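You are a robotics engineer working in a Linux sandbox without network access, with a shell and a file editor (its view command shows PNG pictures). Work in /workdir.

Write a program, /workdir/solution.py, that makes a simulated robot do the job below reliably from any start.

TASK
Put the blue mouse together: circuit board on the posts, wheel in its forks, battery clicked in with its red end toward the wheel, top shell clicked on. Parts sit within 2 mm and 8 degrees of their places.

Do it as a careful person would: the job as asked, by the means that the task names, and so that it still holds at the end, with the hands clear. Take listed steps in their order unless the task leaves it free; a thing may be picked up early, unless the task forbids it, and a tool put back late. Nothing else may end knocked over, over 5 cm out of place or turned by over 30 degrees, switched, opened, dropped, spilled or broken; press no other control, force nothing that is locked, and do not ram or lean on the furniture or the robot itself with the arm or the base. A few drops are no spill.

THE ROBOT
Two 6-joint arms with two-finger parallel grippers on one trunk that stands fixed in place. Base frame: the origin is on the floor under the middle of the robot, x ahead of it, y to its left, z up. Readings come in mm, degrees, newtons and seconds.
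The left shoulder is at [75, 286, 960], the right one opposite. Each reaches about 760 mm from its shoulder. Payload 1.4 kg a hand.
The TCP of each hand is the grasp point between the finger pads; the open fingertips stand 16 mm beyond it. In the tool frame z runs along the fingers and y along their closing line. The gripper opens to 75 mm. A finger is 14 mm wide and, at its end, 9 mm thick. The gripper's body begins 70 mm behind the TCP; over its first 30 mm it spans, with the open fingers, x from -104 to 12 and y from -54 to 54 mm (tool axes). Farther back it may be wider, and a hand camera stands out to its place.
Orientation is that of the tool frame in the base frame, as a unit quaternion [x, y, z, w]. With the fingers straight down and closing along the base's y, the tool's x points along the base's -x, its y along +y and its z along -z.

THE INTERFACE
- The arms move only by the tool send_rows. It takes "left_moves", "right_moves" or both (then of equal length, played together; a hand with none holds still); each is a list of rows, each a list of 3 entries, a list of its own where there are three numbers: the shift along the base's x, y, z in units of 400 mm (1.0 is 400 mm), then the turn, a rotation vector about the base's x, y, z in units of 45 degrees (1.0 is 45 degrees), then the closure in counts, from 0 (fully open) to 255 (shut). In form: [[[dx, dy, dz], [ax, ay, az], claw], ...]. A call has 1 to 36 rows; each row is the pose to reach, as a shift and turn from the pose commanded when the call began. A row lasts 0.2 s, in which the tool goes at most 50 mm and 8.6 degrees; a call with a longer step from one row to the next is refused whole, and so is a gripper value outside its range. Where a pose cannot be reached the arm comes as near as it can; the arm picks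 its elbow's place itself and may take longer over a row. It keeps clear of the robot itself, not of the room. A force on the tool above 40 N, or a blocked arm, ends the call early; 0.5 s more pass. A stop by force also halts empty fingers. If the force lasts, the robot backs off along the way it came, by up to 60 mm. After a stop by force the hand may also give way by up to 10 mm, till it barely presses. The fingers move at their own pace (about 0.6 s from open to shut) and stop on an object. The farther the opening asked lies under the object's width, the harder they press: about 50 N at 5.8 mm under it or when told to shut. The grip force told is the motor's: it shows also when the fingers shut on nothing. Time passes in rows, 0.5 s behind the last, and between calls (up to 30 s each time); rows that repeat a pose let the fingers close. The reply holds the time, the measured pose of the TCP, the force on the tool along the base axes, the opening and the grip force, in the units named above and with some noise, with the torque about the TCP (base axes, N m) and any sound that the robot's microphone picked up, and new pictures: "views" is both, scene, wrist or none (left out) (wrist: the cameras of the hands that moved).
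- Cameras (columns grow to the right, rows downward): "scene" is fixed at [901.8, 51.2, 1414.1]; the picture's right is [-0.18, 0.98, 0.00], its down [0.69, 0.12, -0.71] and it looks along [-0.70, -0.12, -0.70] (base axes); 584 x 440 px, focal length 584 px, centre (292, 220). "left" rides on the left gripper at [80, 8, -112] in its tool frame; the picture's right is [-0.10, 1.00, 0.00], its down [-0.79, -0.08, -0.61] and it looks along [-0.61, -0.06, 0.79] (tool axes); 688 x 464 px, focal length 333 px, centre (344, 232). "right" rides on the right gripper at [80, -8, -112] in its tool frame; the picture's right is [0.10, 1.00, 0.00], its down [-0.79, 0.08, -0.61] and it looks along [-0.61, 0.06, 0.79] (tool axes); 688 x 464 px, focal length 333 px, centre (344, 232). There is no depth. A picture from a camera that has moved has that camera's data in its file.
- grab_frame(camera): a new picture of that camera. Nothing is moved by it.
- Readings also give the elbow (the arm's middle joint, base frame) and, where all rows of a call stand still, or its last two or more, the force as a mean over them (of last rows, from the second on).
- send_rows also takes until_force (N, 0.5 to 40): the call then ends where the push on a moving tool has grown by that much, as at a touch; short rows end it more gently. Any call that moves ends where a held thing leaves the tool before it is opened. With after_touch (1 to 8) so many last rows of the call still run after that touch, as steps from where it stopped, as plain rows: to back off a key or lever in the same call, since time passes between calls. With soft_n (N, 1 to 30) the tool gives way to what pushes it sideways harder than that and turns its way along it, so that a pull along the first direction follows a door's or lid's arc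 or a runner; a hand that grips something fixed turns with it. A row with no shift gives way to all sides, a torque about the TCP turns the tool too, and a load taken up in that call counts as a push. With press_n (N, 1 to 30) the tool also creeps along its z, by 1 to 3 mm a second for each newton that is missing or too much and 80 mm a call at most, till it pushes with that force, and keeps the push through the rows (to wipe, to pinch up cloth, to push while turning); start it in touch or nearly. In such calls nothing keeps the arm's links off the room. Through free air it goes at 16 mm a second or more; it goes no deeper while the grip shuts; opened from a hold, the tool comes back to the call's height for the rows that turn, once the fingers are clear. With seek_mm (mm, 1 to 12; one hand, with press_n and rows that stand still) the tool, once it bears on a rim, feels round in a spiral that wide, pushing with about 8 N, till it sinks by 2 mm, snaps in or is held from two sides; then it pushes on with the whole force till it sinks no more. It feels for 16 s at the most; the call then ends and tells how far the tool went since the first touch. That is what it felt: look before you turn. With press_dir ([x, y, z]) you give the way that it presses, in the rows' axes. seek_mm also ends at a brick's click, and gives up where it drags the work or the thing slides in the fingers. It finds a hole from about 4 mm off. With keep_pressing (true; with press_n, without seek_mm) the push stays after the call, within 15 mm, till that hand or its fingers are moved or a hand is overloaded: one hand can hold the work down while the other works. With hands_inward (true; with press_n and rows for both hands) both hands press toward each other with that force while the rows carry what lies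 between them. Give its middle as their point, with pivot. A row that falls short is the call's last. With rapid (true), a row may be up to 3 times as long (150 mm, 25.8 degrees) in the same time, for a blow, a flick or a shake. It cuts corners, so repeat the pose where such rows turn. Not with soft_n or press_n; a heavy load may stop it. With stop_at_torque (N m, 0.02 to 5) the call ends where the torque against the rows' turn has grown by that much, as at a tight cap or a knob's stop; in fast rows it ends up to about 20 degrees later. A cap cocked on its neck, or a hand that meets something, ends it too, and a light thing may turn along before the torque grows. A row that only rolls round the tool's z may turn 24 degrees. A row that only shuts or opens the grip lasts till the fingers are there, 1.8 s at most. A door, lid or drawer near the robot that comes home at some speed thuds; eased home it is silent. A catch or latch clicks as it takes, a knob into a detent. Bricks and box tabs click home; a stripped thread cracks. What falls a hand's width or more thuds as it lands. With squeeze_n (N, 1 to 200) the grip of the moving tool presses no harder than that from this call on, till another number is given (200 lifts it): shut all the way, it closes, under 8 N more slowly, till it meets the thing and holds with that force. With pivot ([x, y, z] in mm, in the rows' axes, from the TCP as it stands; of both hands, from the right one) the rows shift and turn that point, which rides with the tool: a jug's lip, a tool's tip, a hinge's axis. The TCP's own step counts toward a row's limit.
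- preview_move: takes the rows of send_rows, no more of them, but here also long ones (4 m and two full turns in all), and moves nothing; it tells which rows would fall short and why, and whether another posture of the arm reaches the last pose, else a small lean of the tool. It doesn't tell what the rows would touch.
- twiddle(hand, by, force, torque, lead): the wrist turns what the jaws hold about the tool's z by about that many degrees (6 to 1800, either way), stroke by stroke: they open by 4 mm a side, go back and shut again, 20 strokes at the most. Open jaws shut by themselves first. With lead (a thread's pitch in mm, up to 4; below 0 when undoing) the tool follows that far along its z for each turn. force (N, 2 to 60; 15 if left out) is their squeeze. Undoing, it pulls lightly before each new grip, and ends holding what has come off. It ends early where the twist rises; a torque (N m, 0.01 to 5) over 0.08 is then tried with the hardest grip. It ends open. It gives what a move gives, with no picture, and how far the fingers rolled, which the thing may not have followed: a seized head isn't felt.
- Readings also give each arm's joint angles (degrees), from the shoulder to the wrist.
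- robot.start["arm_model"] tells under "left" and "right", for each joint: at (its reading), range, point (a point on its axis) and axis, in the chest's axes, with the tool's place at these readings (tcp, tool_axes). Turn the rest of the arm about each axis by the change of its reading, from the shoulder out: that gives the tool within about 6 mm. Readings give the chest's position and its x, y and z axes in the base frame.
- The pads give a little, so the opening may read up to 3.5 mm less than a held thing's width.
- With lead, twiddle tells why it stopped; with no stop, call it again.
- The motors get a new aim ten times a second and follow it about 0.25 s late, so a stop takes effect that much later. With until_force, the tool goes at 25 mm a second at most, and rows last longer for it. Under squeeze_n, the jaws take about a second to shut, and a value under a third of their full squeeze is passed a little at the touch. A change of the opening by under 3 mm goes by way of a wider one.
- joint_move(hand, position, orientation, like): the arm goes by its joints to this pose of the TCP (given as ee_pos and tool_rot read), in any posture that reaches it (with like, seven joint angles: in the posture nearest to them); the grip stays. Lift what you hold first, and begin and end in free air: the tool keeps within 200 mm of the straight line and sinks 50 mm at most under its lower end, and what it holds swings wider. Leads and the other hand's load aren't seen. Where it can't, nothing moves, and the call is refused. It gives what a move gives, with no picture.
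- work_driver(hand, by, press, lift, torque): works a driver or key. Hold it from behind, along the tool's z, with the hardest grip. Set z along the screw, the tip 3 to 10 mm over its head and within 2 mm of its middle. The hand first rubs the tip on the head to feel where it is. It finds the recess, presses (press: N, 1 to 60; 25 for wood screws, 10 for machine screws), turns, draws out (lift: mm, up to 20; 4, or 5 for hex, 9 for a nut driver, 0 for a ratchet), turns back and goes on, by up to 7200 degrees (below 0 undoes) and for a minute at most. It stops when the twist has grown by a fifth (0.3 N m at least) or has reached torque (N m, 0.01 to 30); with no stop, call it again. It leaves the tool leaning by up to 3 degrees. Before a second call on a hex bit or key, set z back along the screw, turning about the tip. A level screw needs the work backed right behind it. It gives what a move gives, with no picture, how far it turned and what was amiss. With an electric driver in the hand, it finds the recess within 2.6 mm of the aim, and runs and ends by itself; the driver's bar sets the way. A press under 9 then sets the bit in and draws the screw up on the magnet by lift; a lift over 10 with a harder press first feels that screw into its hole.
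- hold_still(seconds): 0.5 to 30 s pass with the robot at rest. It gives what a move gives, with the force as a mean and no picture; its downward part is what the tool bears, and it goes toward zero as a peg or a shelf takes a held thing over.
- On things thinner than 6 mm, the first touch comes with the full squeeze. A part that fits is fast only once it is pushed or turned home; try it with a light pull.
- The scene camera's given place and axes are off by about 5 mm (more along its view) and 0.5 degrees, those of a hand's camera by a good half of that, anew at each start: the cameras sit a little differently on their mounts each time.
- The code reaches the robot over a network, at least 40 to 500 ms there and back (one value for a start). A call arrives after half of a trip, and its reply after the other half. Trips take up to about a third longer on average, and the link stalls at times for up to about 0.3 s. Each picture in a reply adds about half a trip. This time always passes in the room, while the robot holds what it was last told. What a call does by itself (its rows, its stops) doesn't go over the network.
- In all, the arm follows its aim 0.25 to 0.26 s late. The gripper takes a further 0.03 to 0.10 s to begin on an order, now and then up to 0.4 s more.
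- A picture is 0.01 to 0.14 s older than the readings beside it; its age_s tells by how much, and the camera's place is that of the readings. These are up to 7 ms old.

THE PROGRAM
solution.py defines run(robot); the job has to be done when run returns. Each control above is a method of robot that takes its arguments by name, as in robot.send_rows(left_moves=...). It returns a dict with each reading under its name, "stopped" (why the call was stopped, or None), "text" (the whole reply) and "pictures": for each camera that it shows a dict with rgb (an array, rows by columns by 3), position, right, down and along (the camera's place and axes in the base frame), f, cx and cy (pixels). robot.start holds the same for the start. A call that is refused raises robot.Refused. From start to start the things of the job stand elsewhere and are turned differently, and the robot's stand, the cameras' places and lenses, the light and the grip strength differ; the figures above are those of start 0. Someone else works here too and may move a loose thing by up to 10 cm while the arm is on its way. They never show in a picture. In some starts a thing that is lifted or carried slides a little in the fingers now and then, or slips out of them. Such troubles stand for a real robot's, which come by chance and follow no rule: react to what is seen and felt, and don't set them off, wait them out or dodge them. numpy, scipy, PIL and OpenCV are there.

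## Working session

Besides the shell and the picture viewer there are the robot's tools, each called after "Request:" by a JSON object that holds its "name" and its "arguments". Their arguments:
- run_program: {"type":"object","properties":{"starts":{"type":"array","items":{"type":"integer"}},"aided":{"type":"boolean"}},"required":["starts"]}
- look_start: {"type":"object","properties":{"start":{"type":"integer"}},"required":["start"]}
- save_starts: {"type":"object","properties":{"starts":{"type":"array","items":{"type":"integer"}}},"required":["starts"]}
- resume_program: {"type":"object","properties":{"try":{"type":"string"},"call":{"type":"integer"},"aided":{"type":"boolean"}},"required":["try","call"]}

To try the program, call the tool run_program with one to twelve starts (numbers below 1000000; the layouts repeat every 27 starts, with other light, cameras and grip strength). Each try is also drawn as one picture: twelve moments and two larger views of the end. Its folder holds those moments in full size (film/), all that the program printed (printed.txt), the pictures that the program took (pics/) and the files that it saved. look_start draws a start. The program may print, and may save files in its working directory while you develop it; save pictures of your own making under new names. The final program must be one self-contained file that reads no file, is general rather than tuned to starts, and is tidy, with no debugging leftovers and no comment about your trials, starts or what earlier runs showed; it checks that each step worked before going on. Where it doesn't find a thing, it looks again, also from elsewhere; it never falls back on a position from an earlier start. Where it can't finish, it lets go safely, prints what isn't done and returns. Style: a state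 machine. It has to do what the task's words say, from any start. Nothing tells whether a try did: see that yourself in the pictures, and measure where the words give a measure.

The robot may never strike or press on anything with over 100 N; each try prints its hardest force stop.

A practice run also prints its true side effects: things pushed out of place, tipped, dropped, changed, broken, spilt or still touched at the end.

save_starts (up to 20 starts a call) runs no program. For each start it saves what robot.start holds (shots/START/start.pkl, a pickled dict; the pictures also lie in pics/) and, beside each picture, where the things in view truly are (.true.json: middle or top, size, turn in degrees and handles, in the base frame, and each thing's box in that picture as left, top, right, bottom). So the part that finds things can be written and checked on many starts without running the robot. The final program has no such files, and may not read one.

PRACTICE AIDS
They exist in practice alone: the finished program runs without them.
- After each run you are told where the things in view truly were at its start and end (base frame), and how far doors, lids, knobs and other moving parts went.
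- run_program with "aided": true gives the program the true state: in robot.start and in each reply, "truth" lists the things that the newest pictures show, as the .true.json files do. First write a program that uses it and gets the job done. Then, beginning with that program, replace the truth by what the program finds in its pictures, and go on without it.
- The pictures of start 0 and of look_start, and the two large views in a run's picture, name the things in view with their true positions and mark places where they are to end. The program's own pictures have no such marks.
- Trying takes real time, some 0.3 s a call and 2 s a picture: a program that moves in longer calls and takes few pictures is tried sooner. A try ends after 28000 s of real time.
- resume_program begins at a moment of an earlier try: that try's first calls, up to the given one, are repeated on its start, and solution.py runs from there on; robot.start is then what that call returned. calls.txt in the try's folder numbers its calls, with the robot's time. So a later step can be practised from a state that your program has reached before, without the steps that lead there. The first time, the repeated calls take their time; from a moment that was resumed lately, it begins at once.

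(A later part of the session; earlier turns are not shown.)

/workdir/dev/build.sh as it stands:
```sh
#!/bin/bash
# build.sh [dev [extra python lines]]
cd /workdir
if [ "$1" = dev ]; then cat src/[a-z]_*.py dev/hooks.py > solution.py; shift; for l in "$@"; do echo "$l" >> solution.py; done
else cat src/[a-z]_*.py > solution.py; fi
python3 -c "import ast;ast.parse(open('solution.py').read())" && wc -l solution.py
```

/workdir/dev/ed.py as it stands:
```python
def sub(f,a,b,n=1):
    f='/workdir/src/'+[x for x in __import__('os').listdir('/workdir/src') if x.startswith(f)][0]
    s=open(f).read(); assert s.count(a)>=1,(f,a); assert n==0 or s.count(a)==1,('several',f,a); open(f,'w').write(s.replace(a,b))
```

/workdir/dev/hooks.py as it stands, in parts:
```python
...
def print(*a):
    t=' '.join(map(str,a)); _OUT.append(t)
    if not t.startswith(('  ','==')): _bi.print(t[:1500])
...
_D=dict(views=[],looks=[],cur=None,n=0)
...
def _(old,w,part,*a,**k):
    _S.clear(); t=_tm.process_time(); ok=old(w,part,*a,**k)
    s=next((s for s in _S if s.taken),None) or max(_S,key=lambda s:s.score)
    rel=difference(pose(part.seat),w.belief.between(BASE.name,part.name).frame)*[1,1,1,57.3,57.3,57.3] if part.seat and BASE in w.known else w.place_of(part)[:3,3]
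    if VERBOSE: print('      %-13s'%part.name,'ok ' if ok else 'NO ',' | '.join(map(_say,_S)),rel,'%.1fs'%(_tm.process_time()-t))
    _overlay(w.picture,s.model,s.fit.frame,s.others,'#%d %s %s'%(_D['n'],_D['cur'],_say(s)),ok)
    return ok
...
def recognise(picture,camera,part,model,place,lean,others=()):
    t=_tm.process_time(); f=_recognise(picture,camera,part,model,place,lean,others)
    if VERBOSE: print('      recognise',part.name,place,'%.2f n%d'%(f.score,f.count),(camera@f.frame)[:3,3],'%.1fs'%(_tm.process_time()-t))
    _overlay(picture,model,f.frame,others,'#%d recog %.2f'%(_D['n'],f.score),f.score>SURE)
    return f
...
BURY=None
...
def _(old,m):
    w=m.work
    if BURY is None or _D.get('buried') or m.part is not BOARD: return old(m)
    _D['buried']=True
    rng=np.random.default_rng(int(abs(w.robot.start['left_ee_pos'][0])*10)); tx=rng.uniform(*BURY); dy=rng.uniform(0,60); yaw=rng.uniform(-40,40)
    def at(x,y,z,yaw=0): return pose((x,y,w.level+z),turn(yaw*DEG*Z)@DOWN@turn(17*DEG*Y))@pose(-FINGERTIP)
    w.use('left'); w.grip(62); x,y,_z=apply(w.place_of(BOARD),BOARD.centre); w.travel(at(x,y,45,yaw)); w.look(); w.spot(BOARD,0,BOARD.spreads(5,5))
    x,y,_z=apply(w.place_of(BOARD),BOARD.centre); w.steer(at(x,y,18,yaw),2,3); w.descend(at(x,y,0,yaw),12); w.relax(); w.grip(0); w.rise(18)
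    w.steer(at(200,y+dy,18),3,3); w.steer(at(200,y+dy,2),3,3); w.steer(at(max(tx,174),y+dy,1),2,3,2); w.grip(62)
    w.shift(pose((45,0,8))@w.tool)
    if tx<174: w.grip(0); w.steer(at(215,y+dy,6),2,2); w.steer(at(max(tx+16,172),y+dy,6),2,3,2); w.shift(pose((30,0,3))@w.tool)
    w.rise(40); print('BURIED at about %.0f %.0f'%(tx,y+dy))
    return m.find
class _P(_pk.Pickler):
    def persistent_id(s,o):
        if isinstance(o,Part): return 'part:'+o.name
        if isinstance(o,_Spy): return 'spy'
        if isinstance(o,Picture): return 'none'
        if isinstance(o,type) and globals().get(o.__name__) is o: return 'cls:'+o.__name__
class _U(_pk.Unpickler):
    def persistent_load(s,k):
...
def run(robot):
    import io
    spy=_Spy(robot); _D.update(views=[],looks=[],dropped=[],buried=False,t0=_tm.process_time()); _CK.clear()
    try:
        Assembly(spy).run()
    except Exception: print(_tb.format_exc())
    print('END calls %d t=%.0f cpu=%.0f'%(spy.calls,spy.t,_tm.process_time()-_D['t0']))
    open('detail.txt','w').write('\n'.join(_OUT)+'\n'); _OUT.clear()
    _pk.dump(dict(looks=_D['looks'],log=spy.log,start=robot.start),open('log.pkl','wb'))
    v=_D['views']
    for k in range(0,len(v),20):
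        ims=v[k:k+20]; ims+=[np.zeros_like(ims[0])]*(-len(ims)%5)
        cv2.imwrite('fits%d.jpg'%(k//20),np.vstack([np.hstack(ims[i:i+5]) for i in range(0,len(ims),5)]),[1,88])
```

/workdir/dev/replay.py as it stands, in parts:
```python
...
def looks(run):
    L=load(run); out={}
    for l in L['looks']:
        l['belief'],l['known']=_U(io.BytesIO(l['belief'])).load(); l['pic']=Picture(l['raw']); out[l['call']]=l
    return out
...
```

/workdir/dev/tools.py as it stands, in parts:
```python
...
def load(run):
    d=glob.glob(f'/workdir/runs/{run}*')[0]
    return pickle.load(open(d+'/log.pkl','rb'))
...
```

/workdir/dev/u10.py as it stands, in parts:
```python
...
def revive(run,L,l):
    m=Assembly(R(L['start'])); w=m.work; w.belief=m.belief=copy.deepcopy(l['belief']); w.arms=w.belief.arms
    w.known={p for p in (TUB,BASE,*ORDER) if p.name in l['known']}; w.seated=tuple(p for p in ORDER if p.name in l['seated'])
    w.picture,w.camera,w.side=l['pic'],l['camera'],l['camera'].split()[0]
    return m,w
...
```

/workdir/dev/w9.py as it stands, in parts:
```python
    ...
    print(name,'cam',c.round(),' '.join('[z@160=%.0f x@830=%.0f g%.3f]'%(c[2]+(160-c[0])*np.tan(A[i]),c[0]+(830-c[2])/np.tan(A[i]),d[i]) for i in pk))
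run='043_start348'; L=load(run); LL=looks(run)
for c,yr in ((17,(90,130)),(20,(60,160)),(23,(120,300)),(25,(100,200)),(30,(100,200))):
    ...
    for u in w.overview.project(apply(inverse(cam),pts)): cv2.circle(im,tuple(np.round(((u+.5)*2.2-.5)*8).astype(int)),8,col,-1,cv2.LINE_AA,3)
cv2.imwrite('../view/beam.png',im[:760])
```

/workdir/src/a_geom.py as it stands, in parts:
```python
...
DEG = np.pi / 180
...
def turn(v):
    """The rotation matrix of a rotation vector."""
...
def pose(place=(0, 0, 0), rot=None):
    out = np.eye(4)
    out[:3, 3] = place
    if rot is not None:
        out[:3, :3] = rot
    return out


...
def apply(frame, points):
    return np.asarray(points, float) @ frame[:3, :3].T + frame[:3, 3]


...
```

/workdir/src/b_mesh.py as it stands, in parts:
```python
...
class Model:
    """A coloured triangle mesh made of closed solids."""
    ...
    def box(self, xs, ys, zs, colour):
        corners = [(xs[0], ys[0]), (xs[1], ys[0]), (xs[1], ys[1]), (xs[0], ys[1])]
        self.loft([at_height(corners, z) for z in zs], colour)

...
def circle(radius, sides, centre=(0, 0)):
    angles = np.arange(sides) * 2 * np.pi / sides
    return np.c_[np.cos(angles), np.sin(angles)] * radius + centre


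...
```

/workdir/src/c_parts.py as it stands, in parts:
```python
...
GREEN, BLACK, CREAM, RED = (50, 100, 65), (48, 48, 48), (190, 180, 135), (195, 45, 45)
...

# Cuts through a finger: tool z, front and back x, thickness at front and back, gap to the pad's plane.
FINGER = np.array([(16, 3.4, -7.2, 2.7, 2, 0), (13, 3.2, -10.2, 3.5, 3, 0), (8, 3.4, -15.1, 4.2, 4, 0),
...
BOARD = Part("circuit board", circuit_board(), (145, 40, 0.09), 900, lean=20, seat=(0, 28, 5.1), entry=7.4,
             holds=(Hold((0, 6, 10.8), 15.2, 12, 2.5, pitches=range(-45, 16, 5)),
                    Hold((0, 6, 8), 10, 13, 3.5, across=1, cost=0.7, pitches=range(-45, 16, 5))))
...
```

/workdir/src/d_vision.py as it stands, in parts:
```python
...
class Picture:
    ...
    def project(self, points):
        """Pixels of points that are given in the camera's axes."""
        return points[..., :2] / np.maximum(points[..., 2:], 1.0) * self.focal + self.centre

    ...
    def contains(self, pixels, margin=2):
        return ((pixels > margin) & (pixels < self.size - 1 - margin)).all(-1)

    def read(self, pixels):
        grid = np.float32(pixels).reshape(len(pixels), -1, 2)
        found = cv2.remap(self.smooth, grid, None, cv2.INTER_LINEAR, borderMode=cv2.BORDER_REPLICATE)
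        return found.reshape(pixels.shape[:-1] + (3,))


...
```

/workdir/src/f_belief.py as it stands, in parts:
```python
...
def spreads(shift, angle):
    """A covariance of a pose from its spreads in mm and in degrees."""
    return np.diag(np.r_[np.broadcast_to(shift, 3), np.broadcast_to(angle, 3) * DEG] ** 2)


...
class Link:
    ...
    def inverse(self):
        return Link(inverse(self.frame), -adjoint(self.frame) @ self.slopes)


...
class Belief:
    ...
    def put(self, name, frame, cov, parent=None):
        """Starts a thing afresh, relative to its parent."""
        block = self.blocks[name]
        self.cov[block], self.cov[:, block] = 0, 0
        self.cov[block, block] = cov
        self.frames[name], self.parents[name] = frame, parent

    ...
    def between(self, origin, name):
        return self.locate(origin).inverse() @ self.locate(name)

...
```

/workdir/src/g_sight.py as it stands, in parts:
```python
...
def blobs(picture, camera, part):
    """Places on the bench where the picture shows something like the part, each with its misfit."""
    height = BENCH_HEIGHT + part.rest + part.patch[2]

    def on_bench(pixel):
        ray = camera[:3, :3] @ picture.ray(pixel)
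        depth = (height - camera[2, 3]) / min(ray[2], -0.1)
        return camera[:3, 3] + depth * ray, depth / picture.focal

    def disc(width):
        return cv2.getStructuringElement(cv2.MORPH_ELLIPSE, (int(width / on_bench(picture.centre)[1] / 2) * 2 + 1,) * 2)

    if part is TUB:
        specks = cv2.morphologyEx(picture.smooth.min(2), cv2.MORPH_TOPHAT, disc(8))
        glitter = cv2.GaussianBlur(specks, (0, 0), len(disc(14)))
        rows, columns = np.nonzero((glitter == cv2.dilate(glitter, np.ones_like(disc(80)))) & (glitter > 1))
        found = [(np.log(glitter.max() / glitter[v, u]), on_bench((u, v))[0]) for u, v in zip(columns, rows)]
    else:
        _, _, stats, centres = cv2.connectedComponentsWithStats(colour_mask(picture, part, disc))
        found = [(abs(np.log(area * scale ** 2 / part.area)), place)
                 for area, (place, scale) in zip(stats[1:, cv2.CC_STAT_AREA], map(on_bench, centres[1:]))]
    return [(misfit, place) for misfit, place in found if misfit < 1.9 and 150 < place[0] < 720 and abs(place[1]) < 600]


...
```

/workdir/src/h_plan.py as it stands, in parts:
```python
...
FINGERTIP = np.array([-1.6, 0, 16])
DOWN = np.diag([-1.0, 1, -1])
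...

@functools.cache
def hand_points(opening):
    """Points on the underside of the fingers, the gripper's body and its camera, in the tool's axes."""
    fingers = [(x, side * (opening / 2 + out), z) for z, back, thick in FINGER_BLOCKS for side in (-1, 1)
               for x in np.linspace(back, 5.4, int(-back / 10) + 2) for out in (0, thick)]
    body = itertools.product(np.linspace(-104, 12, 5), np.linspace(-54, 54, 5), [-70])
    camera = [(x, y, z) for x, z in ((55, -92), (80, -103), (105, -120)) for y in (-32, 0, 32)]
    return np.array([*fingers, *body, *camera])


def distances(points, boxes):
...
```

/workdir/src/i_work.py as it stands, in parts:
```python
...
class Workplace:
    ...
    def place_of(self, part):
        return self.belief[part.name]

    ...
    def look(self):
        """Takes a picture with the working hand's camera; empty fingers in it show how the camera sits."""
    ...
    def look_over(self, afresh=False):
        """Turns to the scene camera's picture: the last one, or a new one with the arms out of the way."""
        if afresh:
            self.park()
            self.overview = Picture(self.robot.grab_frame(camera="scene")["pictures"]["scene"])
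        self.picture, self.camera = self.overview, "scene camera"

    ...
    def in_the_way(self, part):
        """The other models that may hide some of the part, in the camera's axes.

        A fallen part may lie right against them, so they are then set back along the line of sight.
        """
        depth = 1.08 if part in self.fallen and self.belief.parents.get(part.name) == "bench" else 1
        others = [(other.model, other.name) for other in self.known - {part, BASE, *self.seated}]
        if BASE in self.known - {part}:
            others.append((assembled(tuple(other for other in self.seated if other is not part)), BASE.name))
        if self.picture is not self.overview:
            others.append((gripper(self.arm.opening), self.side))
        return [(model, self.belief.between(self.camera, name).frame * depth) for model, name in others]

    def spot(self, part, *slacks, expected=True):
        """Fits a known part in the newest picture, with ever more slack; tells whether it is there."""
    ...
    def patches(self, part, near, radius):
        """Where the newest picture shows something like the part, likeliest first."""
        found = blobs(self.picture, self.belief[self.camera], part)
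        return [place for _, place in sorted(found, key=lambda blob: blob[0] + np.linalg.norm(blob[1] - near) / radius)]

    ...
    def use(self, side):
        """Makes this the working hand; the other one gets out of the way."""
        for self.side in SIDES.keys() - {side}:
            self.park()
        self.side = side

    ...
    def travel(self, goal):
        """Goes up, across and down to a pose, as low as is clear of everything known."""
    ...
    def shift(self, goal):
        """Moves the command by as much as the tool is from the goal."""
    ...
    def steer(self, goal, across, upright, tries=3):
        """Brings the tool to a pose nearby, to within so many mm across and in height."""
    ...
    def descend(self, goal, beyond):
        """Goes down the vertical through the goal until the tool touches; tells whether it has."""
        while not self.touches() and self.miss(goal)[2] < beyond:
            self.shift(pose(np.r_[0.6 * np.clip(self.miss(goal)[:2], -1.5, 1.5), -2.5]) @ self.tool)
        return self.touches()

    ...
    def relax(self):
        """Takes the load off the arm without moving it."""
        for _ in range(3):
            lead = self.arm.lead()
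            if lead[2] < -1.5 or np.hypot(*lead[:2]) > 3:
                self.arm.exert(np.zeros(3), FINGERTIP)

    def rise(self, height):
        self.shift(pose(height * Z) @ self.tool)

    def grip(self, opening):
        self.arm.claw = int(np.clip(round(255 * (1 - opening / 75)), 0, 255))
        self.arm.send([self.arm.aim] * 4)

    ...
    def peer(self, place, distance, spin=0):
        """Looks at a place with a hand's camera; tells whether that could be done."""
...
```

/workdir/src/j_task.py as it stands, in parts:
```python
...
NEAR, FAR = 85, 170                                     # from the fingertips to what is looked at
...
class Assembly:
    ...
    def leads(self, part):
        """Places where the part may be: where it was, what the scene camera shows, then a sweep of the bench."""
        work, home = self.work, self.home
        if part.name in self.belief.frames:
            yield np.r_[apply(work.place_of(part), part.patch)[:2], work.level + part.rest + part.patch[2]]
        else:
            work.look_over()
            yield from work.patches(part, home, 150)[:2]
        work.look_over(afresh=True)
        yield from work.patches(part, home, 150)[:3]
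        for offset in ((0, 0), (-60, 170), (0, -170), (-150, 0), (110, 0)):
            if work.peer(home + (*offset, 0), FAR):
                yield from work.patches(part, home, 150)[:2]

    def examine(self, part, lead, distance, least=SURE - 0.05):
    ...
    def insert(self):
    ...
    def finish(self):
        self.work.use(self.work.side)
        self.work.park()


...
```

```bash
cd /workdir/dev; cat > /tmp/x.py <<'EOF'
from ed import sub
sub('c', '''# Cuts through a finger:''', '''@functools.cache
def crossbeam():
    """The front of the robot's own beam, which reaches out over the bench; in the base frame."""
    model = Model()
    for y in range(-420, 420, 60):
        model.box((100, 160), (y, y + 60), (800, 860), BLACK)
    return model.finish()


# Cuts through a finger:''')
sub('i', '''        return [(model, self.belief.between(self.camera, name).frame * depth) for model, name in others]
''', '''        placed = [(model, self.belief.between(self.camera, name).frame * depth) for model, name in others]
        return placed + [(crossbeam(), inverse(self.belief[self.camera]))]
''')
sub('g', "150 < place[0] < 720", "130 < place[0] < 720")
sub('j', '''        work, home = self.work, self.home
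        if part.name in self.belief.frames:
            yield np.r_[apply(work.place_of(part), part.patch)[:2], work.level + part.rest + part.patch[2]]
        else:
            work.look_over()
            yield from work.patches(part, home, 150)[:2]
        work.look_over(afresh=True)
        yield from work.patches(part, home, 150)[:3]
        for offset in ((0, 0), (-60, 170), (0, -170), (-150, 0), (110, 0)):
            if work.peer(home + (*offset, 0), FAR):
                yield from work.patches(part, home, 150)[:2]
''', '''        work, near = self.work, self.home
        sweep = [near + (*offset, 0) for offset in ((0, 0), (-60, 170), (0, -170), (-150, 0), (110, 0))]
        if part.name in self.belief.frames:
            near = np.r_[apply(work.place_of(part), part.patch)[:2], work.level + part.rest + part.patch[2]]
            sweep.insert(0, near - 70 * X)
            yield near
        else:
            work.look_over()
            yield from work.patches(part, near, 150)[:2]
        work.look_over(afresh=True)
        yield from work.patches(part, near, 150)[:3]
        for place in sweep:
            if work.peer(place, FAR):
                yield from work.patches(part, near, 150)[:2]
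''')
s=open('hooks.py').read()
a=s.index("    _D['buried']=True"); b=s.index("class _P(_pk")
s=s[:a]+'''    rng=np.random.default_rng(int(abs(w.robot.start['left_ee_pos'][0])*10)); tx=rng.uniform(*BURY); dy=rng.uniform(0,60); yaw=rng.uniform(-40,40)
    x,y,_z=apply(w.place_of(BOARD),BOARD.centre); _D['steps']=_D.get('steps',0)+1
    def at(x,y,z,yaw=0): return pose((x,y,w.level+z),turn(yaw*DEG*Z)@DOWN@turn(17*DEG*Y))@pose(-FINGERTIP)
    if x<tx+3 or _D['steps']>3:
        _D['buried']=True; print('BURIED at about %.0f %.0f'%(x,y)); return old(m)
    if _D['steps']>1: yaw=dy=0
    off=max(173-tx,0)
    w.use('left'); w.grip(58); w.travel(at(x+off+5,y,45,yaw)); w.look(); w.spot(BOARD,0,BOARD.spreads(5,5))
    x,y,_z=apply(w.place_of(BOARD),BOARD.centre)
    if x<205: off=max(173-tx,0)
    else: off=0; tx=max(tx,190)
    w.steer(at(x+off,y,18,yaw),2,3); w.descend(at(x+off,y,0,yaw),12); w.relax(); w.grip(0); w.rise(3)
    w.shift(at(tx+off,y+dy,3)); w.grip(58); w.shift(pose((15,0,40))@w.tool)
    w.belief.put(BOARD.name,inverse(w.belief['bench'])@pose((tx,y+dy,w.level)),BOARD.spreads(15,10),'bench') if _D['steps']<2 else None
    return m.find
'''+s[b:]
s=s.replace("buried=False,","buried=False,steps=0,")
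open('hooks.py','w').write(s)
EOF
PYTHONPATH=. python3 /tmp/x.py; cd /workdir; dev/build.sh dev "BURY=(158,178)"; cd dev; cat > w10.py <<'EOF'
from u10 import *
run='046_start318'; L=load(run); LL=looks(run)
for c in (119,):
    m,w=revive(run,L,LL[c]); w.known.discard(BOARD); pl=w.patches(BOARD,np.array([200,180,773]),100); print(pl)
    f=recognise(w.picture,w.belief[w.camera],BOARD,BOARD.model,pl[0],20,w.in_the_way(BOARD)); print(f.score,f.count,(w.belief[w.camera]@f.frame)[:3,3])
run='043_start348'; L=load(run); LL=looks(run)
for c in (17,20,23,25,27,30):
    m,w=revive(run,L,LL[c]); w.known.discard(BOARD); pl=w.patches(BOARD,np.array([200,180,773]),100)
    f=recognise(w.picture,w.belief[w.camera],BOARD,BOARD.model,pl[0],20,w.in_the_way(BOARD)); print(c,f.score,f.count,(w.belief[w.camera]@f.frame)[:3,3])
EOF
python3 w10.py
```

```text
2112 solution.py
[array([172.31, 186.61, 773.2 ])]
0.24008013944031734 332 [152.93 181.66 760.69]
17 0.9483289857344325 211 [167.28 157.85 761.49]
20 0.7221945847135269 260 [164.12 155.56 764.37]
23 0.9076963441514315 302 [165.16 160.58 763.79]
25 0.888048590659087 254 [168.96 161.24 759.51]
27 0.9177364893668476 327 [166.29 159.79 764.06]
30 0.9884334365662832 189 [167.68 162.72 762.69]
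```

Request:
{"name": "run_program", "arguments": {"starts": [348,318,329,24]}}

```text
start 348: the program ran to its end; ended at 508 s after 299 calls; force stops 0; side effects: none; picture: runs/047_start348/film.png
truly, at the start (base frame, mm): mouse circuit board middle [253.0, 133.0, 769.0], turned -29.0 degrees; orange scroll wheel middle [350.0, 53.0, 777.0], turned -45.0 degrees; mouse battery middle [425.0, -72.0, 771.0], turned -45.0 degrees; blue top shell middle [470.0, -117.0, 778.0], turned -45.0 degrees; 6 mm case screw middle [432.0, 152.0, 767.0], turned -123.0 degrees; 6 mm case screw middle [426.0, 167.0, 767.0], turned 163.0 degrees; 6 mm case screw middle [436.0, 145.0, 767.0], turned 129.0 degrees; 8 mm case screw middle [446.0, 144.0, 772.0], turned 153.0 degrees; 6 mm case screw middle [433.0, 162.0, 768.0], turned 48.0 degrees; 8 mm case screw middle [456.0, 140.0, 773.0], turned -108.0 degrees; 6 mm case screw middle [431.0, 177.0, 767.0], turned 51.0 degrees; 6 mm case screw middle [445.0, 150.0, 767.0], turned -33.0 degrees; 6 mm case screw middle [439.0, 164.0, 767.0], turned 2.0 degrees; mouse bottom shell middle [375.0, -21.0, 772.0], turned -45.0 degrees; screw tub middle [464.0, 156.0, 787.0], turned -45.0 degrees; 6 mm case screw middle [452.0, 156.0, 767.0], turned 164.0 degrees
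truly, at the end (base frame, mm): mouse circuit board middle [390.0, -4.0, 779.0], turned -48.0 degrees; orange scroll wheel middle [395.0, -1.0, 785.0], turned -48.0 degrees; mouse battery middle [353.0, -38.0, 775.0], turned -47.0 degrees; blue top shell middle [369.0, -23.0, 786.0], turned -48.0 degrees; green screwdriver middle [262.0, 421.0, 771.0], turned 43.0 degrees; eraser middle [354.0, 379.0, 764.0], turned -43.0 degrees; yellow screwdriver middle [273.0, 280.0, 766.0], turned 122.0 degrees; smartphone middle [351.0, 289.0, 764.0], turned -55.0 degrees; monitor plug middle [243.0, 500.0, 767.0], turned 34.0 degrees; keypad phone middle [376.0, 443.0, 766.0], turned -58.0 degrees; wired mouse middle [426.0, 381.0, 779.0], turned -57.0 degrees; memory stick middle [503.0, 309.0, 823.0], turned -130.0 degrees; memory stick middle [397.0, 516.0, 762.0], turned -101.0 degrees; memory stick middle [518.0, 325.0, 817.0], turned -124.0 degrees; memory stick middle [515.0, 311.0, 820.0], turned 51.0 degrees; memory stick middle [525.0, 333.0, 814.0], turned -124.0 degrees
truly, parts that move: bench drawer slides from 0 (shut) to 300 (open) mm: 0 at the start, 0 to 0 on the way, 0 at the end
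BURIED at about 186 241
Setback with the circuit board: the arm fell short of a pose.
Setback with the circuit board: the arm fell short of a pose.
Setback with the circuit board: it lay too close to the robot.
Setback with the wheel: it has stopped 15 mm above its seat.
The mouse is put together.
END calls 299 t=508 cpu=41

start 318: the program ran to its end; ended at 1285 s after 513 calls; force stops 0; side effects: none; picture: runs/047_start318/film.png
truly, at the start (base frame, mm): mouse circuit board middle [265.0, 168.0, 769.0], turned -65.0 degrees; orange scroll wheel middle [421.0, 124.0, 777.0], turned -45.0 degrees; mouse battery middle [496.0, -1.0, 771.0], turned -45.0 degrees; blue top shell middle [541.0, -46.0, 778.0], turned -45.0 degrees; yellow screwdriver middle [342.0, 340.0, 766.0], turned 129.0 degrees; smartphone middle [422.0, 360.0, 764.0], turned -55.0 degrees; 8 mm case screw middle [517.0, 215.0, 772.0], turned 153.0 degrees; 6 mm case screw middle [516.0, 252.0, 767.0], turned -83.0 degrees; 6 mm case screw middle [520.0, 239.0, 767.0], turned 91.0 degrees; 6 mm case screw middle [523.0, 227.0, 767.0], turned 164.0 degrees; screw tub middle [535.0, 226.0, 787.0], turned -45.0 degrees; 6 mm case screw middle [526.0, 239.0, 768.0], turned -177.0 degrees; 8 mm case screw middle [537.0, 221.0, 773.0], turned 155.0 degrees; 6 mm case screw middle [532.0, 257.0, 767.0], turned 125.0 degrees; mouse bottom shell middle [445.0, 49.0, 772.0], turned -45.0 degrees; 6 mm case screw middle [541.0, 249.0, 769.0], turned 90.0 degrees
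truly, at the end (base frame, mm): mouse circuit board middle [156.0, 198.0, 769.0], turned -90.0 degrees; orange scroll wheel middle [420.0, 125.0, 777.0], turned -45.0 degrees; mouse battery middle [495.0, 0.0, 771.0], turned -45.0 degrees; blue top shell middle [540.0, -45.0, 778.0], turned -45.0 degrees; green screwdriver middle [333.0, 492.0, 771.0], turned 43.0 degrees; yellow screwdriver middle [342.0, 340.0, 766.0], turned 129.0 degrees; smartphone middle [422.0, 360.0, 764.0], turned -55.0 degrees; keyboard receiver middle [251.0, 583.0, 789.0], turned 138.0 degrees; eraser middle [424.0, 450.0, 764.0], turned -43.0 degrees; monitor plug middle [313.0, 571.0, 767.0], turned 34.0 degrees; keypad phone middle [447.0, 513.0, 766.0], turned -58.0 degrees; wired mouse middle [497.0, 452.0, 779.0], turned -57.0 degrees; memory stick middle [574.0, 380.0, 823.0], turned -130.0 degrees; memory stick middle [586.0, 382.0, 820.0], turned 51.0 degrees; screw tub middle [535.0, 226.0, 787.0], turned -45.0 degrees; memory stick middle [467.0, 587.0, 762.0], turned -101.0 degrees
truly, parts that move: bench drawer slides from 0 (shut) to 300 (open) mm: 0 at the start, 0 to 0 on the way, 0 at the end; keyboard tray slides from 0 (shut) to 240 (open) mm: 0 at the start, 0 to 0 on the way, 0 at the end
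Setback with the circuit board: the circuit board was not found.
Setback with the circuit board: the circuit board was not found.
Setback with the circuit board: the circuit board was not found.
Setback with the circuit board: the circuit board was not found.
Setback with the circuit board: the circuit board was not found.
Setback with the circuit board: the circuit board was not found.
Setback with the circuit board: the circuit board was not found.
Setback with the circuit board: the circuit board was not found.
Setback with the circuit board: the circuit board was not found.
Setback with the circuit board: the circuit board was not found.
Setback with the circuit board: the circuit board was not found.
Setback with the circuit board: the arm fell short of a pose.
Setback with the circuit board: the circuit board was not found.
Setback with the circuit board: the circuit board was not found.
Setback with the circuit board: the circuit board was not found.
Setback with the circuit board: the circuit board was not found.
Setback with the circuit board: the circuit board was not found.
Not done: circuit board, wheel, battery, top shell.
END calls 513 t=1284 cpu=156

start 329: the program ran to its end; ended at 450 s after 237 calls; force stops 0; side effects: none; picture: runs/047_start329/film.png
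truly, at the start (base frame, mm): mouse circuit board middle [235.0, 189.0, 769.0], turned 88.0 degrees; orange scroll wheel middle [315.0, 89.0, 777.0], turned -45.0 degrees; mouse battery middle [390.0, -36.0, 771.0], turned -45.0 degrees; blue top shell middle [435.0, -81.0, 778.0], turned -45.0 degrees; 8 mm case screw middle [382.0, 193.0, 769.0], turned -135.0 degrees; 8 mm case screw middle [411.0, 180.0, 772.0], turned 153.0 degrees; 8 mm case screw middle [407.0, 153.0, 767.0], turned 60.0 degrees; 6 mm case screw middle [397.0, 187.0, 767.0], turned -123.0 degrees; 8 mm case screw middle [420.0, 175.0, 773.0], turned -108.0 degrees; 8 mm case screw middle [411.0, 158.0, 767.0], turned -108.0 degrees; 8 mm case screw middle [409.0, 169.0, 768.0], turned 166.0 degrees; 6 mm case screw middle [400.0, 181.0, 767.0], turned 129.0 degrees; 6 mm case screw middle [391.0, 202.0, 767.0], turned 163.0 degrees; 6 mm case screw middle [382.0, 212.0, 767.0], turned 114.0 degrees; 6 mm case screw middle [406.0, 175.0, 768.0], turned -98.0 degrees; screw tub middle [428.0, 191.0, 787.0], turned -45.0 degrees
truly, at the end (base frame, mm): orange scroll wheel middle [358.0, 37.0, 785.0], turned -45.0 degrees; blue top shell middle [335.0, 13.0, 786.0], turned -45.0 degrees; smartphone middle [316.0, 325.0, 764.0], turned -55.0 degrees; green screwdriver middle [227.0, 457.0, 771.0], turned 43.0 degrees; yellow screwdriver middle [236.0, 304.0, 766.0], turned 129.0 degrees; eraser middle [318.0, 414.0, 764.0], turned -43.0 degrees; wired mouse middle [391.0, 417.0, 779.0], turned -57.0 degrees; memory stick middle [468.0, 345.0, 823.0], turned -130.0 degrees; keypad phone middle [341.0, 478.0, 766.0], turned -58.0 degrees; memory stick middle [480.0, 346.0, 820.0], turned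 51.0 degrees; memory stick middle [483.0, 361.0, 817.0], turned -124.0 degrees; memory stick middle [489.0, 369.0, 814.0], turned -124.0 degrees; memory stick middle [498.0, 317.0, 827.0], turned 52.0 degrees; memory stick middle [497.0, 377.0, 812.0], turned -124.0 degrees; 6 mm case screw middle [416.0, 239.0, 767.0], turned 39.0 degrees; memory stick middle [501.0, 383.0, 811.0], turned -124.0 degrees
truly, parts that move: bench drawer slides from 0 (shut) to 300 (open) mm: 0 at the start, 0 to 0 on the way, 0 at the end
BURIED at about 173 223
Setback with the circuit board: it lay too close to the robot.
The mouse is put together.
END calls 237 t=450 cpu=33

start 24: the program ran to its end; ended at 575 s after 341 calls; force stops 0; side effects: none; picture: runs/047_start24/film.png
truly, at the start (base frame, mm): mouse circuit board middle [253.0, 133.0, 769.0], turned -29.0 degrees; orange scroll wheel middle [350.0, 53.0, 777.0], turned -45.0 degrees; mouse battery middle [425.0, -72.0, 771.0], turned -45.0 degrees; blue top shell middle [470.0, -117.0, 778.0], turned -45.0 degrees; yellow screwdriver middle [271.0, 269.0, 766.0], turned 129.0 degrees; 6 mm case screw middle [426.0, 167.0, 767.0], turned 163.0 degrees; 6 mm case screw middle [432.0, 152.0, 767.0], turned -123.0 degrees; 6 mm case screw middle [433.0, 162.0, 768.0], turned 48.0 degrees; 6 mm case screw middle [436.0, 145.0, 767.0], turned 129.0 degrees; 8 mm case screw middle [446.0, 144.0, 772.0], turned 153.0 degrees; 6 mm case screw middle [431.0, 177.0, 767.0], turned 51.0 degrees; 8 mm case screw middle [445.0, 133.0, 768.0], turned 166.0 degrees; 8 mm case screw middle [456.0, 140.0, 773.0], turned -108.0 degrees; 6 mm case screw middle [442.0, 139.0, 768.0], turned -98.0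 degrees; 6 mm case screw middle [445.0, 150.0, 767.0], turned -33.0 degrees; screw tub middle [464.0, 156.0, 787.0], turned -45.0 degrees
truly, at the end (base frame, mm): mouse circuit board middle [394.0, -2.0, 779.0], turned -44.0 degrees; orange scroll wheel middle [398.0, 2.0, 785.0], turned -44.0 degrees; mouse battery middle [359.0, -38.0, 775.0], turned -45.0 degrees; blue top shell middle [374.0, -22.0, 786.0], turned -44.0 degrees; green screwdriver middle [262.0, 421.0, 771.0], turned 43.0 degrees; eraser middle [354.0, 379.0, 764.0], turned -43.0 degrees; yellow screwdriver middle [271.0, 269.0, 766.0], turned 129.0 degrees; smartphone middle [351.0, 289.0, 764.0], turned -55.0 degrees; keyboard receiver middle [180.0, 512.0, 789.0], turned 138.0 degrees; monitor plug middle [243.0, 500.0, 767.0], turned 34.0 degrees; keypad phone middle [376.0, 443.0, 766.0], turned -58.0 degrees; wired mouse middle [426.0, 381.0, 779.0], turned -57.0 degrees; memory stick middle [503.0, 309.0, 823.0], turned -130.0 degrees; memory stick middle [518.0, 325.0, 817.0], turned -124.0 degrees; memory stick middle [515.0, 311.0, 820.0], turned 51.0 degrees; memory stick middle [525.0, 333.0, 814.0], turned -124.0 degrees
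truly, parts that move: bench drawer slides from 0 (shut) to 300 (open) mm: 0 at the start, 0 to 0 on the way, 0 at the end
BURIED at about 174 191
Setback with the circuit board: the arm fell short of a pose.
Setback with the circuit board: the circuit board was not found.
Setback with the circuit board: the arm fell short of a pose.
Setback with the circuit board: it lay too close to the robot.
Setback with the circuit board: it has stopped 4 mm above its seat.
The mouse is put together.
END calls 341 t=575 cpu=48
```

```bash
cd /workdir; for s in 348 24; do sed -n '/BURIED/,/too close/p' runs/047_start$s/detail.txt | grep -E "^==|recognise circ|#[0-9]+ .*reach|Setback|travel|grip|shift" | grep -vE "== (recover|choose)" | sed 's/  */ /g' | cut -c1-210 | awk '/== pull_out/{p=1} /== find/{p=0} p||/==|Setb|reach|recog/'; echo; done
```

```text
== reach circuit board #76 t=133 cpu=13 ('left', (0, 6, 8), 1, False, 1, 5, 0, '')
 #78 left hand out of reach, approached as far as the arm can: row 10 (row 10: the arm would meet the robot's body; short by 23.0 mm and 0.0 degrees)
Setback with the circuit board: the arm fell short of a pose.
== find circuit board #79 t=142 cpu=13
 recognise circuit board [186.8 240.1 773.2] 0.96 n284 [185.3 241.5 758.1] 0.3s
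 recognise circuit board [188.7 239.5 773.2] 0.99 n346 [186.3 241.8 759.3] 0.3s
== plan circuit board #84 t=149 cpu=15
== reach circuit board #84 t=149 cpu=17 ('left', (0, 6, 8), 1, False, 1, 5, 0, '')
 #86 left hand out of reach, approached as far as the arm can: row 10 (row 10: the arm would meet the robot's body; short by 24.0 mm and 0.0 degrees)
Setback with the circuit board: the arm fell short of a pose.
== find circuit board #87 t=158 cpu=17
 recognise circuit board [189.3 227.9 773.2] 0.74 n245 [182.7 239.4 765. ] 0.2s
 recognise circuit board [189.3 240.8 773.2] 0.96 n366 [187. 240.8 759.5] 0.4s
== plan circuit board #94 t=179 cpu=19
== pull_out circuit board #94 t=179 cpu=21
 grip #95 66.0 -> 65.9 0.1 F [-1.2 0.4 -0. ]
 travel #96 left [225.2 240.5 819.9] miss [ 0.4 1.5 -0.5] q [ 12. 18. 129. 49. 84. 17.] F [ 1.2 -0. -0.2]
 shift #98 asked [-22.7 1.5 -21.2] went [-21.5 2.9 -22. ] twist 0.6 lead [-0.1 0.2 0.2] F [1. 0.4 0.2] op 65.9
 shift #99 asked [-3.3 -1. 0. ] went [-4.2 -0.3 -1.1] twist 0.4 lead [ 0.8 -0.5 1.3] F [ 1.8 -0.3 -0.9] op 65.9
 shift #100 asked [-0.9 -0.5 -2.5] went [-1. -0.2 -2. ] twist 0.3 lead [ 1.1 -0.9 0.8] F [0.4 0.3 0.3] op 65.9
 shift #101 asked [-0.9 -0.4 -2.5] went [ 0.6 -0.4 -0.9] twist 0.3 lead [-0.4 -0.9 -0.8] F [0.1 0.5 0.8] op 65.9
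 shift #102 asked [-0.9 -0.2 -2.5] went [-0.6 -0.5 -3.3] twist 0.1 lead [-0.6 -0.6 0. ] F [0.1 0.5 0.6] op 65.9
 shift #103 asked [-0.9 0.1 -2.5] went [-0.4 0. -2.2] twist 0.0 lead [-1.1 -0.4 -0.3] F [0.1 0. 0.7] op 65.9
 shift #104 asked [-0.9 0.1 -2.5] went [-0.5 -0.2 -2.4] twist 0.2 lead [-1.4 -0.1 -0.3] F [0.4 0.1 0.6] op 65.9
 shift #105 asked [-0.9 0.3 -2.5] went [-0.1 0.3 -1.5] twist 0.2 lead [-2.2 -0.1 -1.3] F [ 0.4 -0.1 1. ] op 65.9
 shift #106 asked [-0.9 0.1 -2.5] went [-1.7 0.2 -2.6] twist 0.1 lead [-1.4 -0.2 -1.2] F [0.3 0.5 1.1] op 65.9
 shift #107 asked [-0.9 -0. -2.5] went [ 0.1 0.1 -2.8] twist 0.0 lead [-2.3 -0.3 -0.9] F [0.8 0.6 3.2] op 65.8
 shift #108 asked [-0.9 -0.1 -2.5] went [-0.1 -0.3 -0.1] twist 0.1 lead [-3. -0.1 -3.3] F [0.9 1. 4.3] op 65.8
 shift #109 asked [-0.9 0.1 -2.5] went [ 0.1 0.2 -0.2] twist 0.1 lead [-4.1 -0.2 -5.6] F [1.7 1. 7.6] op 65.8
 grip #111 0.0 -> 34.5 52.1 F [-0.6 -0.1 0.8]
 shift #112 asked [50. 0. 2.] went [50.2 -3.3 1.5] twist 0.5 lead [-0.6 2.8 0.1] F [-1. -0.2 0.3] op 34.5
 grip #113 66.0 -> 65.4 0.1 F [ 0.8 -0.4 -0.5]
Setback with the circuit board: it lay too close to the robot.

== reach circuit board #75 t=130 cpu=15 ('right', (0, 6, 8), 1, False, 1, 5, -4, '')
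 #78 right hand out of reach, approached as far as the arm can: row 28 (row 28: the arm would meet the robot's body; short by 10.0 mm and 1.0 degrees)
Setback with the circuit board: the arm fell short of a pose.
== find circuit board #79 t=145 cpu=15
 recognise circuit board [182.9 180.6 773.2] 0.10 n170 [174.5 191.8 763.1] 1.3s
 recognise circuit board [174.3 191. 771.9] 0.13 n166 [174.7 192.6 761.9] 1.1s
 recognise circuit board [478.5 334.5 773.2] 0.01 n261 [488.9 315.5 768.5] 2.0s
 recognise circuit board [ 471.9 -332.8 773.2] 0.01 n305 [ 454.8 -355.3 761.2] 1.5s
Setback with the circuit board: the circuit board was not found.
== find circuit board #103 t=203 cpu=24
 recognise circuit board [175.2 182. 773.2] 0.78 n259 [170.4 189.5 765. ] 0.3s
 recognise circuit board [175.5 190.8 773.2] 1.00 n328 [172.4 191.3 761.3] 0.3s
== plan circuit board #108 t=217 cpu=26
== reach circuit board #108 t=217 cpu=28 ('left', (0, 6, 8), 1, False, 1, 5, 0, '')
 #110 left hand out of reach, approached as far as the arm can: row 8 (row 8: the arm would meet the robot's body; short by 12.0 mm and 0.0 degrees)
Setback with the circuit board: the arm fell short of a pose.
== find circuit board #111 t=226 cpu=28
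 recognise circuit board [175.9 194.1 773.2] 0.94 n285 [173.8 190.6 759.6] 0.3s
 recognise circuit board [175.9 191.6 773.2] 0.96 n323 [174.5 191.9 761. ] 0.3s
== plan circuit board #116 t=237 cpu=30
== pull_out circuit board #116 t=237 cpu=32
 grip #117 66.0 -> 65.9 0.0 F [-0.5 0. 0.4]
 travel #118 left [212.4 191.7 823.8] miss [-0.7 2.5 -1.9] q [ 23. 18. 128. 49. 81. 28.] F [0.1 0.3 0.7]
 shift #120 asked [-24.3 2.1 -22.2] went [-22.6 6.6 -22.7] twist 0.5 lead [-1.8 -1.5 -1.4] F [0.5 0.3 0.6] op 65.9
 shift #121 asked [-4. -3.8 0. ] went [-5.1 -3.2 -1.4] twist 0.2 lead [-0.7 -2.1 0. ] F [ 0.9 0.4 -0.3] op 65.9
 shift #122 asked [-0.9 -0.6 -2.5] went [ 0. -1.3 -1.5] twist 0.4 lead [-1.5 -1.4 -1. ] F [-0. 0.4 0.9] op 65.9
 shift #123 asked [-0.9 0.2 -2.5] went [-0.5 -0.2 -2.8] twist 0.0 lead [-1.9 -1.1 -0.7] F [0.7 0.2 1.1] op 65.9
 shift #124 asked [-0.9 0.3 -2.5] went [-1.3 0.4 -2.3] twist 0.0 lead [-1.5 -1.2 -0.9] F [0.2 0.4 0.8] op 65.9
 shift #125 asked [-0.9 0.1 -2.5] went [-0. 0.2 -2.7] twist 0.1 lead [-2.4 -1.3 -0.7] F [ 0.2 -0.1 0.9] op 65.9
 shift #126 asked [-0.9 -0.1 -2.5] went [-1.8 0.6 -2.2] twist 0.1 lead [-1.5 -2. -1. ] F [0.7 0.3 0.5] op 65.9
 shift #127 asked [-0.9 -0.4 -2.5] went [-1. -0.3 -2.3] twist 0.1 lead [-1.3 -2.1 -1.2] F [0.5 0.2 0.8] op 65.9
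 shift #128 asked [-0.9 -0.2 -2.5] went [-1.1 -0.3 -3.4] twist 0.1 lead [-1.1 -2. -0.3] F [0.5 0.2 0.8] op 65.9
 shift #129 asked [-0.9 -0. -2.5] went [ 0.2 -0.8 -2.5] twist 0.0 lead [-2.2 -1.2 -0.3] F [-0.1 0.5 1. ] op 65.9
 shift #130 asked [-0.9 0.5 -2.5] went [-0.6 0.2 -1. ] twist 0.0 lead [-2.6 -0.9 -1.8] F [1.2 0.1 3.4] op 65.9
 shift #131 asked [-0.8 0.3 -2.5] went [ 0.1 -0. -0.1] twist 0.1 lead [-3.4 -0.6 -4.2] F [1.1 0.4 5.6] op 65.9
 shift #132 asked [-0.8 0.4 -2.5] went [ 0.1 -0.1 -0.2] twist 0.0 lead [-4.4 -0.1 -6.5] F [ 2.2 -0.1 7.9] op 65.9
 grip #134 0.0 -> 34.5 52.0 F [-0.2 0.2 -0.3]
 shift #135 asked [50. 0. 2.] went [52.3 -1.6 1.4] twist 0.6 lead [-1.4 0.5 -0.5] F [-1.7 0.2 0.4] op 34.5
 grip #136 66.0 -> 65.5 0.0 F [ 0.1 -0.2 -0.2]
Setback with the circuit board: it lay too close to the robot.
```

```bash
cd /workdir; grep -E "recognise circ.*\[1[3-9][0-9]\.|Setback" runs/047_start318/detail.txt | sed 's/  */ /g' | head -30; cd dev; cat > w11.py <<'EOF'
from u10 import *
import cv2
run='047_start318'; L=load(run); LL=looks(run); ims=[]
for c in LL:
    m,w=revive(run,L,LL[c]); cam=w.belief[w.camera]; p=apply(inverse(cam),np.array([156,198,765.]))
    u=w.picture.project(p)
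    if c>45 and p[2]>0 and w.picture.contains(u,-20) and len(ims)<9:
        im=cv2.resize((255*(w.picture.rgb[:,:,::-1]/255.)**.7).astype(np.uint8),None,fx=.7,fy=.7); cv2.circle(im,tuple((u*.7).astype(int)),22,(0,0,255))
        cv2.putText(im,'#%d %s %s'%(c,cam[:3,3].round(),[q[:2].round() for q in w.patches(BOARD,np.array([156,198,765.]),100)[:1]]),(3,310),0,.4,(0,255,255)); ims.append(im)
ims+=[ims[0]*0]*(-len(ims)%3)
cv2.imwrite('../view/beam.png',np.vstack([np.hstack(ims[i:i+3]) for i in range(0,len(ims),3)]))
EOF
python3 w11.py
```

```text
 recognise circuit board [187.4 199.5 773.2] 1.02 n263 [190.1 198.4 760.8] 0.2s
 recognise circuit board [189.8 196.7 773.2] 1.06 n330 [190.5 197.6 763.7] 0.3s
 recognise circuit board [172.7 203. 773.2] 0.09 n185 [158.4 200.9 761.9] 1.4s
 recognise circuit board [190.7 197.4 771.8] 0.04 n258 [171.5 201.7 779.1] 1.3s
Setback with the circuit board: the circuit board was not found.
 recognise circuit board [172.9 202.7 773.2] 0.06 n177 [158.9 200.6 761.8] 1.5s
 recognise circuit board [190.7 197.4 771.8] 0.03 n286 [182.3 200.2 758.7] 1.4s
Setback with the circuit board: the circuit board was not found.
 recognise circuit board [171.1 178. 773.2] 0.72 n201 [152. 181.9 765.5] 0.2s
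 recognise circuit board [171.7 199.4 773.2] 0.11 n223 [157.9 200.3 761.6] 1.6s
 recognise circuit board [153.7 182.3 776.5] 0.12 n224 [157.9 200.3 761.6] 1.3s
Setback with the circuit board: the circuit board was not found.
 recognise circuit board [174.7 201.5 773.2] 0.07 n190 [160.6 197.5 758.7] 1.4s
 recognise circuit board [153.7 182.3 771.7] 0.07 n187 [160.6 197.4 758.2] 1.0s
Setback with the circuit board: the circuit board was not found.
 recognise circuit board [171.3 177.7 773.2] 0.68 n222 [150.8 184.2 763. ] 0.3s
 recognise circuit board [171.6 199.7 773.2] 0.16 n220 [157.6 199.8 762.1] 1.8s
 recognise circuit board [151.9 185. 773.3] 0.14 n238 [157.6 199.9 761.2] 1.2s
Setback with the circuit board: the circuit board was not found.
 recognise circuit board [151.9 185. 771.6] 0.00 n0 [151.9 185. 762.4] 0.5s
Setback with the circuit board: the circuit board was not found.
 recognise circuit board [151.9 185. 771.6] 0.68 n226 [150. 188.5 764.5] 0.2s
 recognise circuit board [171.6 200.7 773.2] 0.18 n236 [157.6 200.2 761.5] 1.6s
 recognise circuit board [151. 188.7 774.3] 0.18 n235 [157.6 200.2 760.9] 1.1s
Setback with the circuit board: the circuit board was not found.
 recognise circuit board [174.7 202.7 773.2] 0.10 n169 [160.5 197.9 758.4] 1.3s
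 recognise circuit board [151. 188.7 771.5] 0.10 n172 [160.5 197.7 757.3] 0.9s
Setback with the circuit board: the circuit board was not found.
 recognise circuit board [151. 188.7 771.5] 0.00 n0 [151. 188.7 762.3] 0.5s
Setback with the circuit board: the circuit board was not found.
```

View /workdir/view/beam.png

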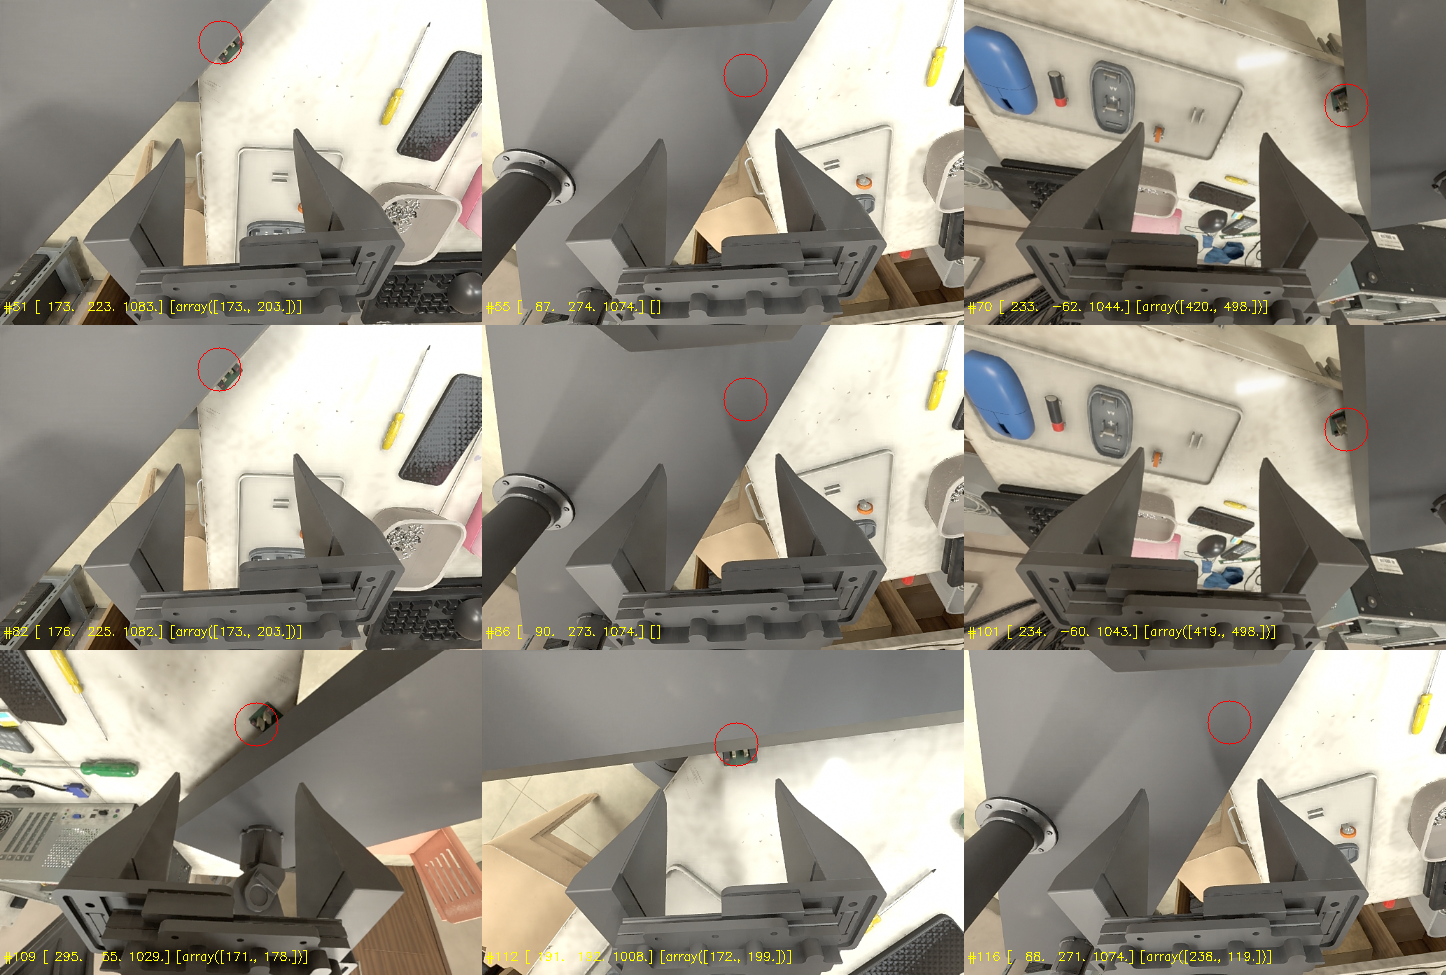

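```bash
cd /workdir; sed -n '135,246p' src/d_vision.py | grep -n "score" ; grep -n "class Fit" -A48 src/d_vision.py; sed -n 118,133p src/g_sight.py; cd dev; head -20 replay.py
```

```text
66:    """A model's pose in a camera's axes, a score for how well it matches, and the pose's information."""
68:    def __init__(self, frame, score, information, count):
69:        self.frame, self.score, self.information, self.count = frame, score, information, count
89:    score = weights @ importance / importance.sum() / model.clarity
91:        score *= np.clip(1 - 4 * (model.likeness - edges.drawing.likeness()), 0.1, 1)
92:    return Fit(frame, float(score), information, len(edges))
96:    """Shifts a model across the picture to where its edges show best; gives the pose and a score."""
199:class Fit:
200-    """A model's pose in a camera's axes, a score for how well it matches, and the pose's information."""
201-
202-    def __init__(self, frame, score, information, count):
203-        self.frame, self.score, self.information, self.count = frame, score, information, count
204-
205-
206-def refine(picture, model, frame, others=(), reaches=(6, 3, 2), prior=None):
207-    """Moves a model from a near pose onto its edges. The prior is (pose, information matrix)."""
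208-    anchor, firmness = prior or (frame, np.diag([1 / 20 ** 2] * 3 + [1 / 0.2 ** 2] * 3))
209-    for reach in reaches:
210-        edges = Edges(picture, model, frame, others)
211-        if len(edges) < 12:
212-            return Fit(frame, 0.0, np.zeros((6, 6)), 0)
213-        edges.scan(reach + 1)
214-        for spread in np.geomspace(0.6 * reach, max(0.2 * reach, 0.7), 6):
215-            offsets, slopes = edges.linearise(frame)
216-            misses, weights = edges.match(offsets, spread)
217-            weighted = slopes.T * weights / EDGE_NOISE ** 2
218-            information = weighted @ slopes
219-            frame = nudge(frame, np.linalg.solve(information + firmness,
220-                                                 weighted @ misses + firmness @ difference(frame, anchor)))
221-    weights = edges.match(edges.linearise(frame)[0], 1.2)[1]
222-    importance = np.minimum(edges.contrast, 60)
223-    score = weights @ importance / importance.sum() / model.clarity
224-    if model.likeness:
225-        score *= np.clip(1 - 4 * (model.likeness - edges.drawing.likeness()), 0.1, 1)
226-    return Fit(frame, float(score), information, len(edges))
227-
228-
229-def slide(picture, model, frame, others=(), reach=30, least=30.0):
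230-    """Shifts a model across the picture to where its edges show best; gives the pose and a score."""
231-    edges = Edges(picture, model, frame, others, least=least)
232-    if len(edges) < 8:
233-        return frame, 0.0
234-    total = np.zeros((2 * reach + 1, 2 * reach + 1), np.float32)
235-    solid = ~edges.is_seam
236-    wanted = np.float32(edges.normals[:, :, None] * edges.step[:, None]).reshape(-1, 6)
237-    for (u, v), want, contrast in zip(np.round(edges.pixels[solid]).astype(int) + 100, wanted[solid],
238-                                      edges.contrast[solid]):
239-        found = picture.slopes[v - reach:v + reach + 1, u - reach:u + reach + 1] @ want
240-        total += found / (np.abs(found) + 0.06 * contrast + 1)
241-    v, u = np.unravel_index(total.argmax(), total.shape)
242-    middle = picture.project(frame[:3, 3])
243-    before, after = unit(picture.ray([middle, middle + (u - reach, v - reach)]))
244-    return pose(rot=turn(np.cross(before, after))) @ frame, float(total.max() / max(solid.sum(), 1))
245-
246-
    slants = np.outer((22, 44, 64, 80), Y) * DEG if part is WHEEL else at_height(circle(22 * DEG, 6), 0)
    for leans in ([0 * Z], slants)[:1 + (lean > 10)]:
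        starts = [view @ pose(place, turn(yaw * Z) @ turn(slant)) @ pose(-part.patch)
                  for slant in leans for yaw in np.arange(0, 360, 12) * DEG]
        tries = [slide(levels[0], model, start, others, reach, 10 if part is TUB else 30) for start in starts]
        for start, _ in sorted(tries, key=lambda found: -found[1])[:5]:
            frame, reaches = start, (5, 3, 2)
            for level in levels:
                fit = refine(level, model, frame, others, reaches, (start, firmness))
                frame, reaches = fit.frame, (3, 2)
            best = fit if best is None or fit.score > best.score else best
        if best.score > CLEAR:
            break
    return best


from lib import *
import io
class _Spy: pass
class _U(pickle.Unpickler):
    def persistent_load(s,k):
        if k in('spy','none'): return None
        if k.startswith('cls:'): return globals()[k[4:]]
        return next(p for p in PART.values() if 'part:'+p.name==k)
def looks(run):
    L=load(run); out={}
    for l in L['looks']:
        l['belief'],l['known']=_U(io.BytesIO(l['belief'])).load(); l['pic']=Picture(l['raw']); out[l['call']]=l
    return out
def d6(a,b): return difference(a,b)*[1,1,1,57.3,57.3,57.3]
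```

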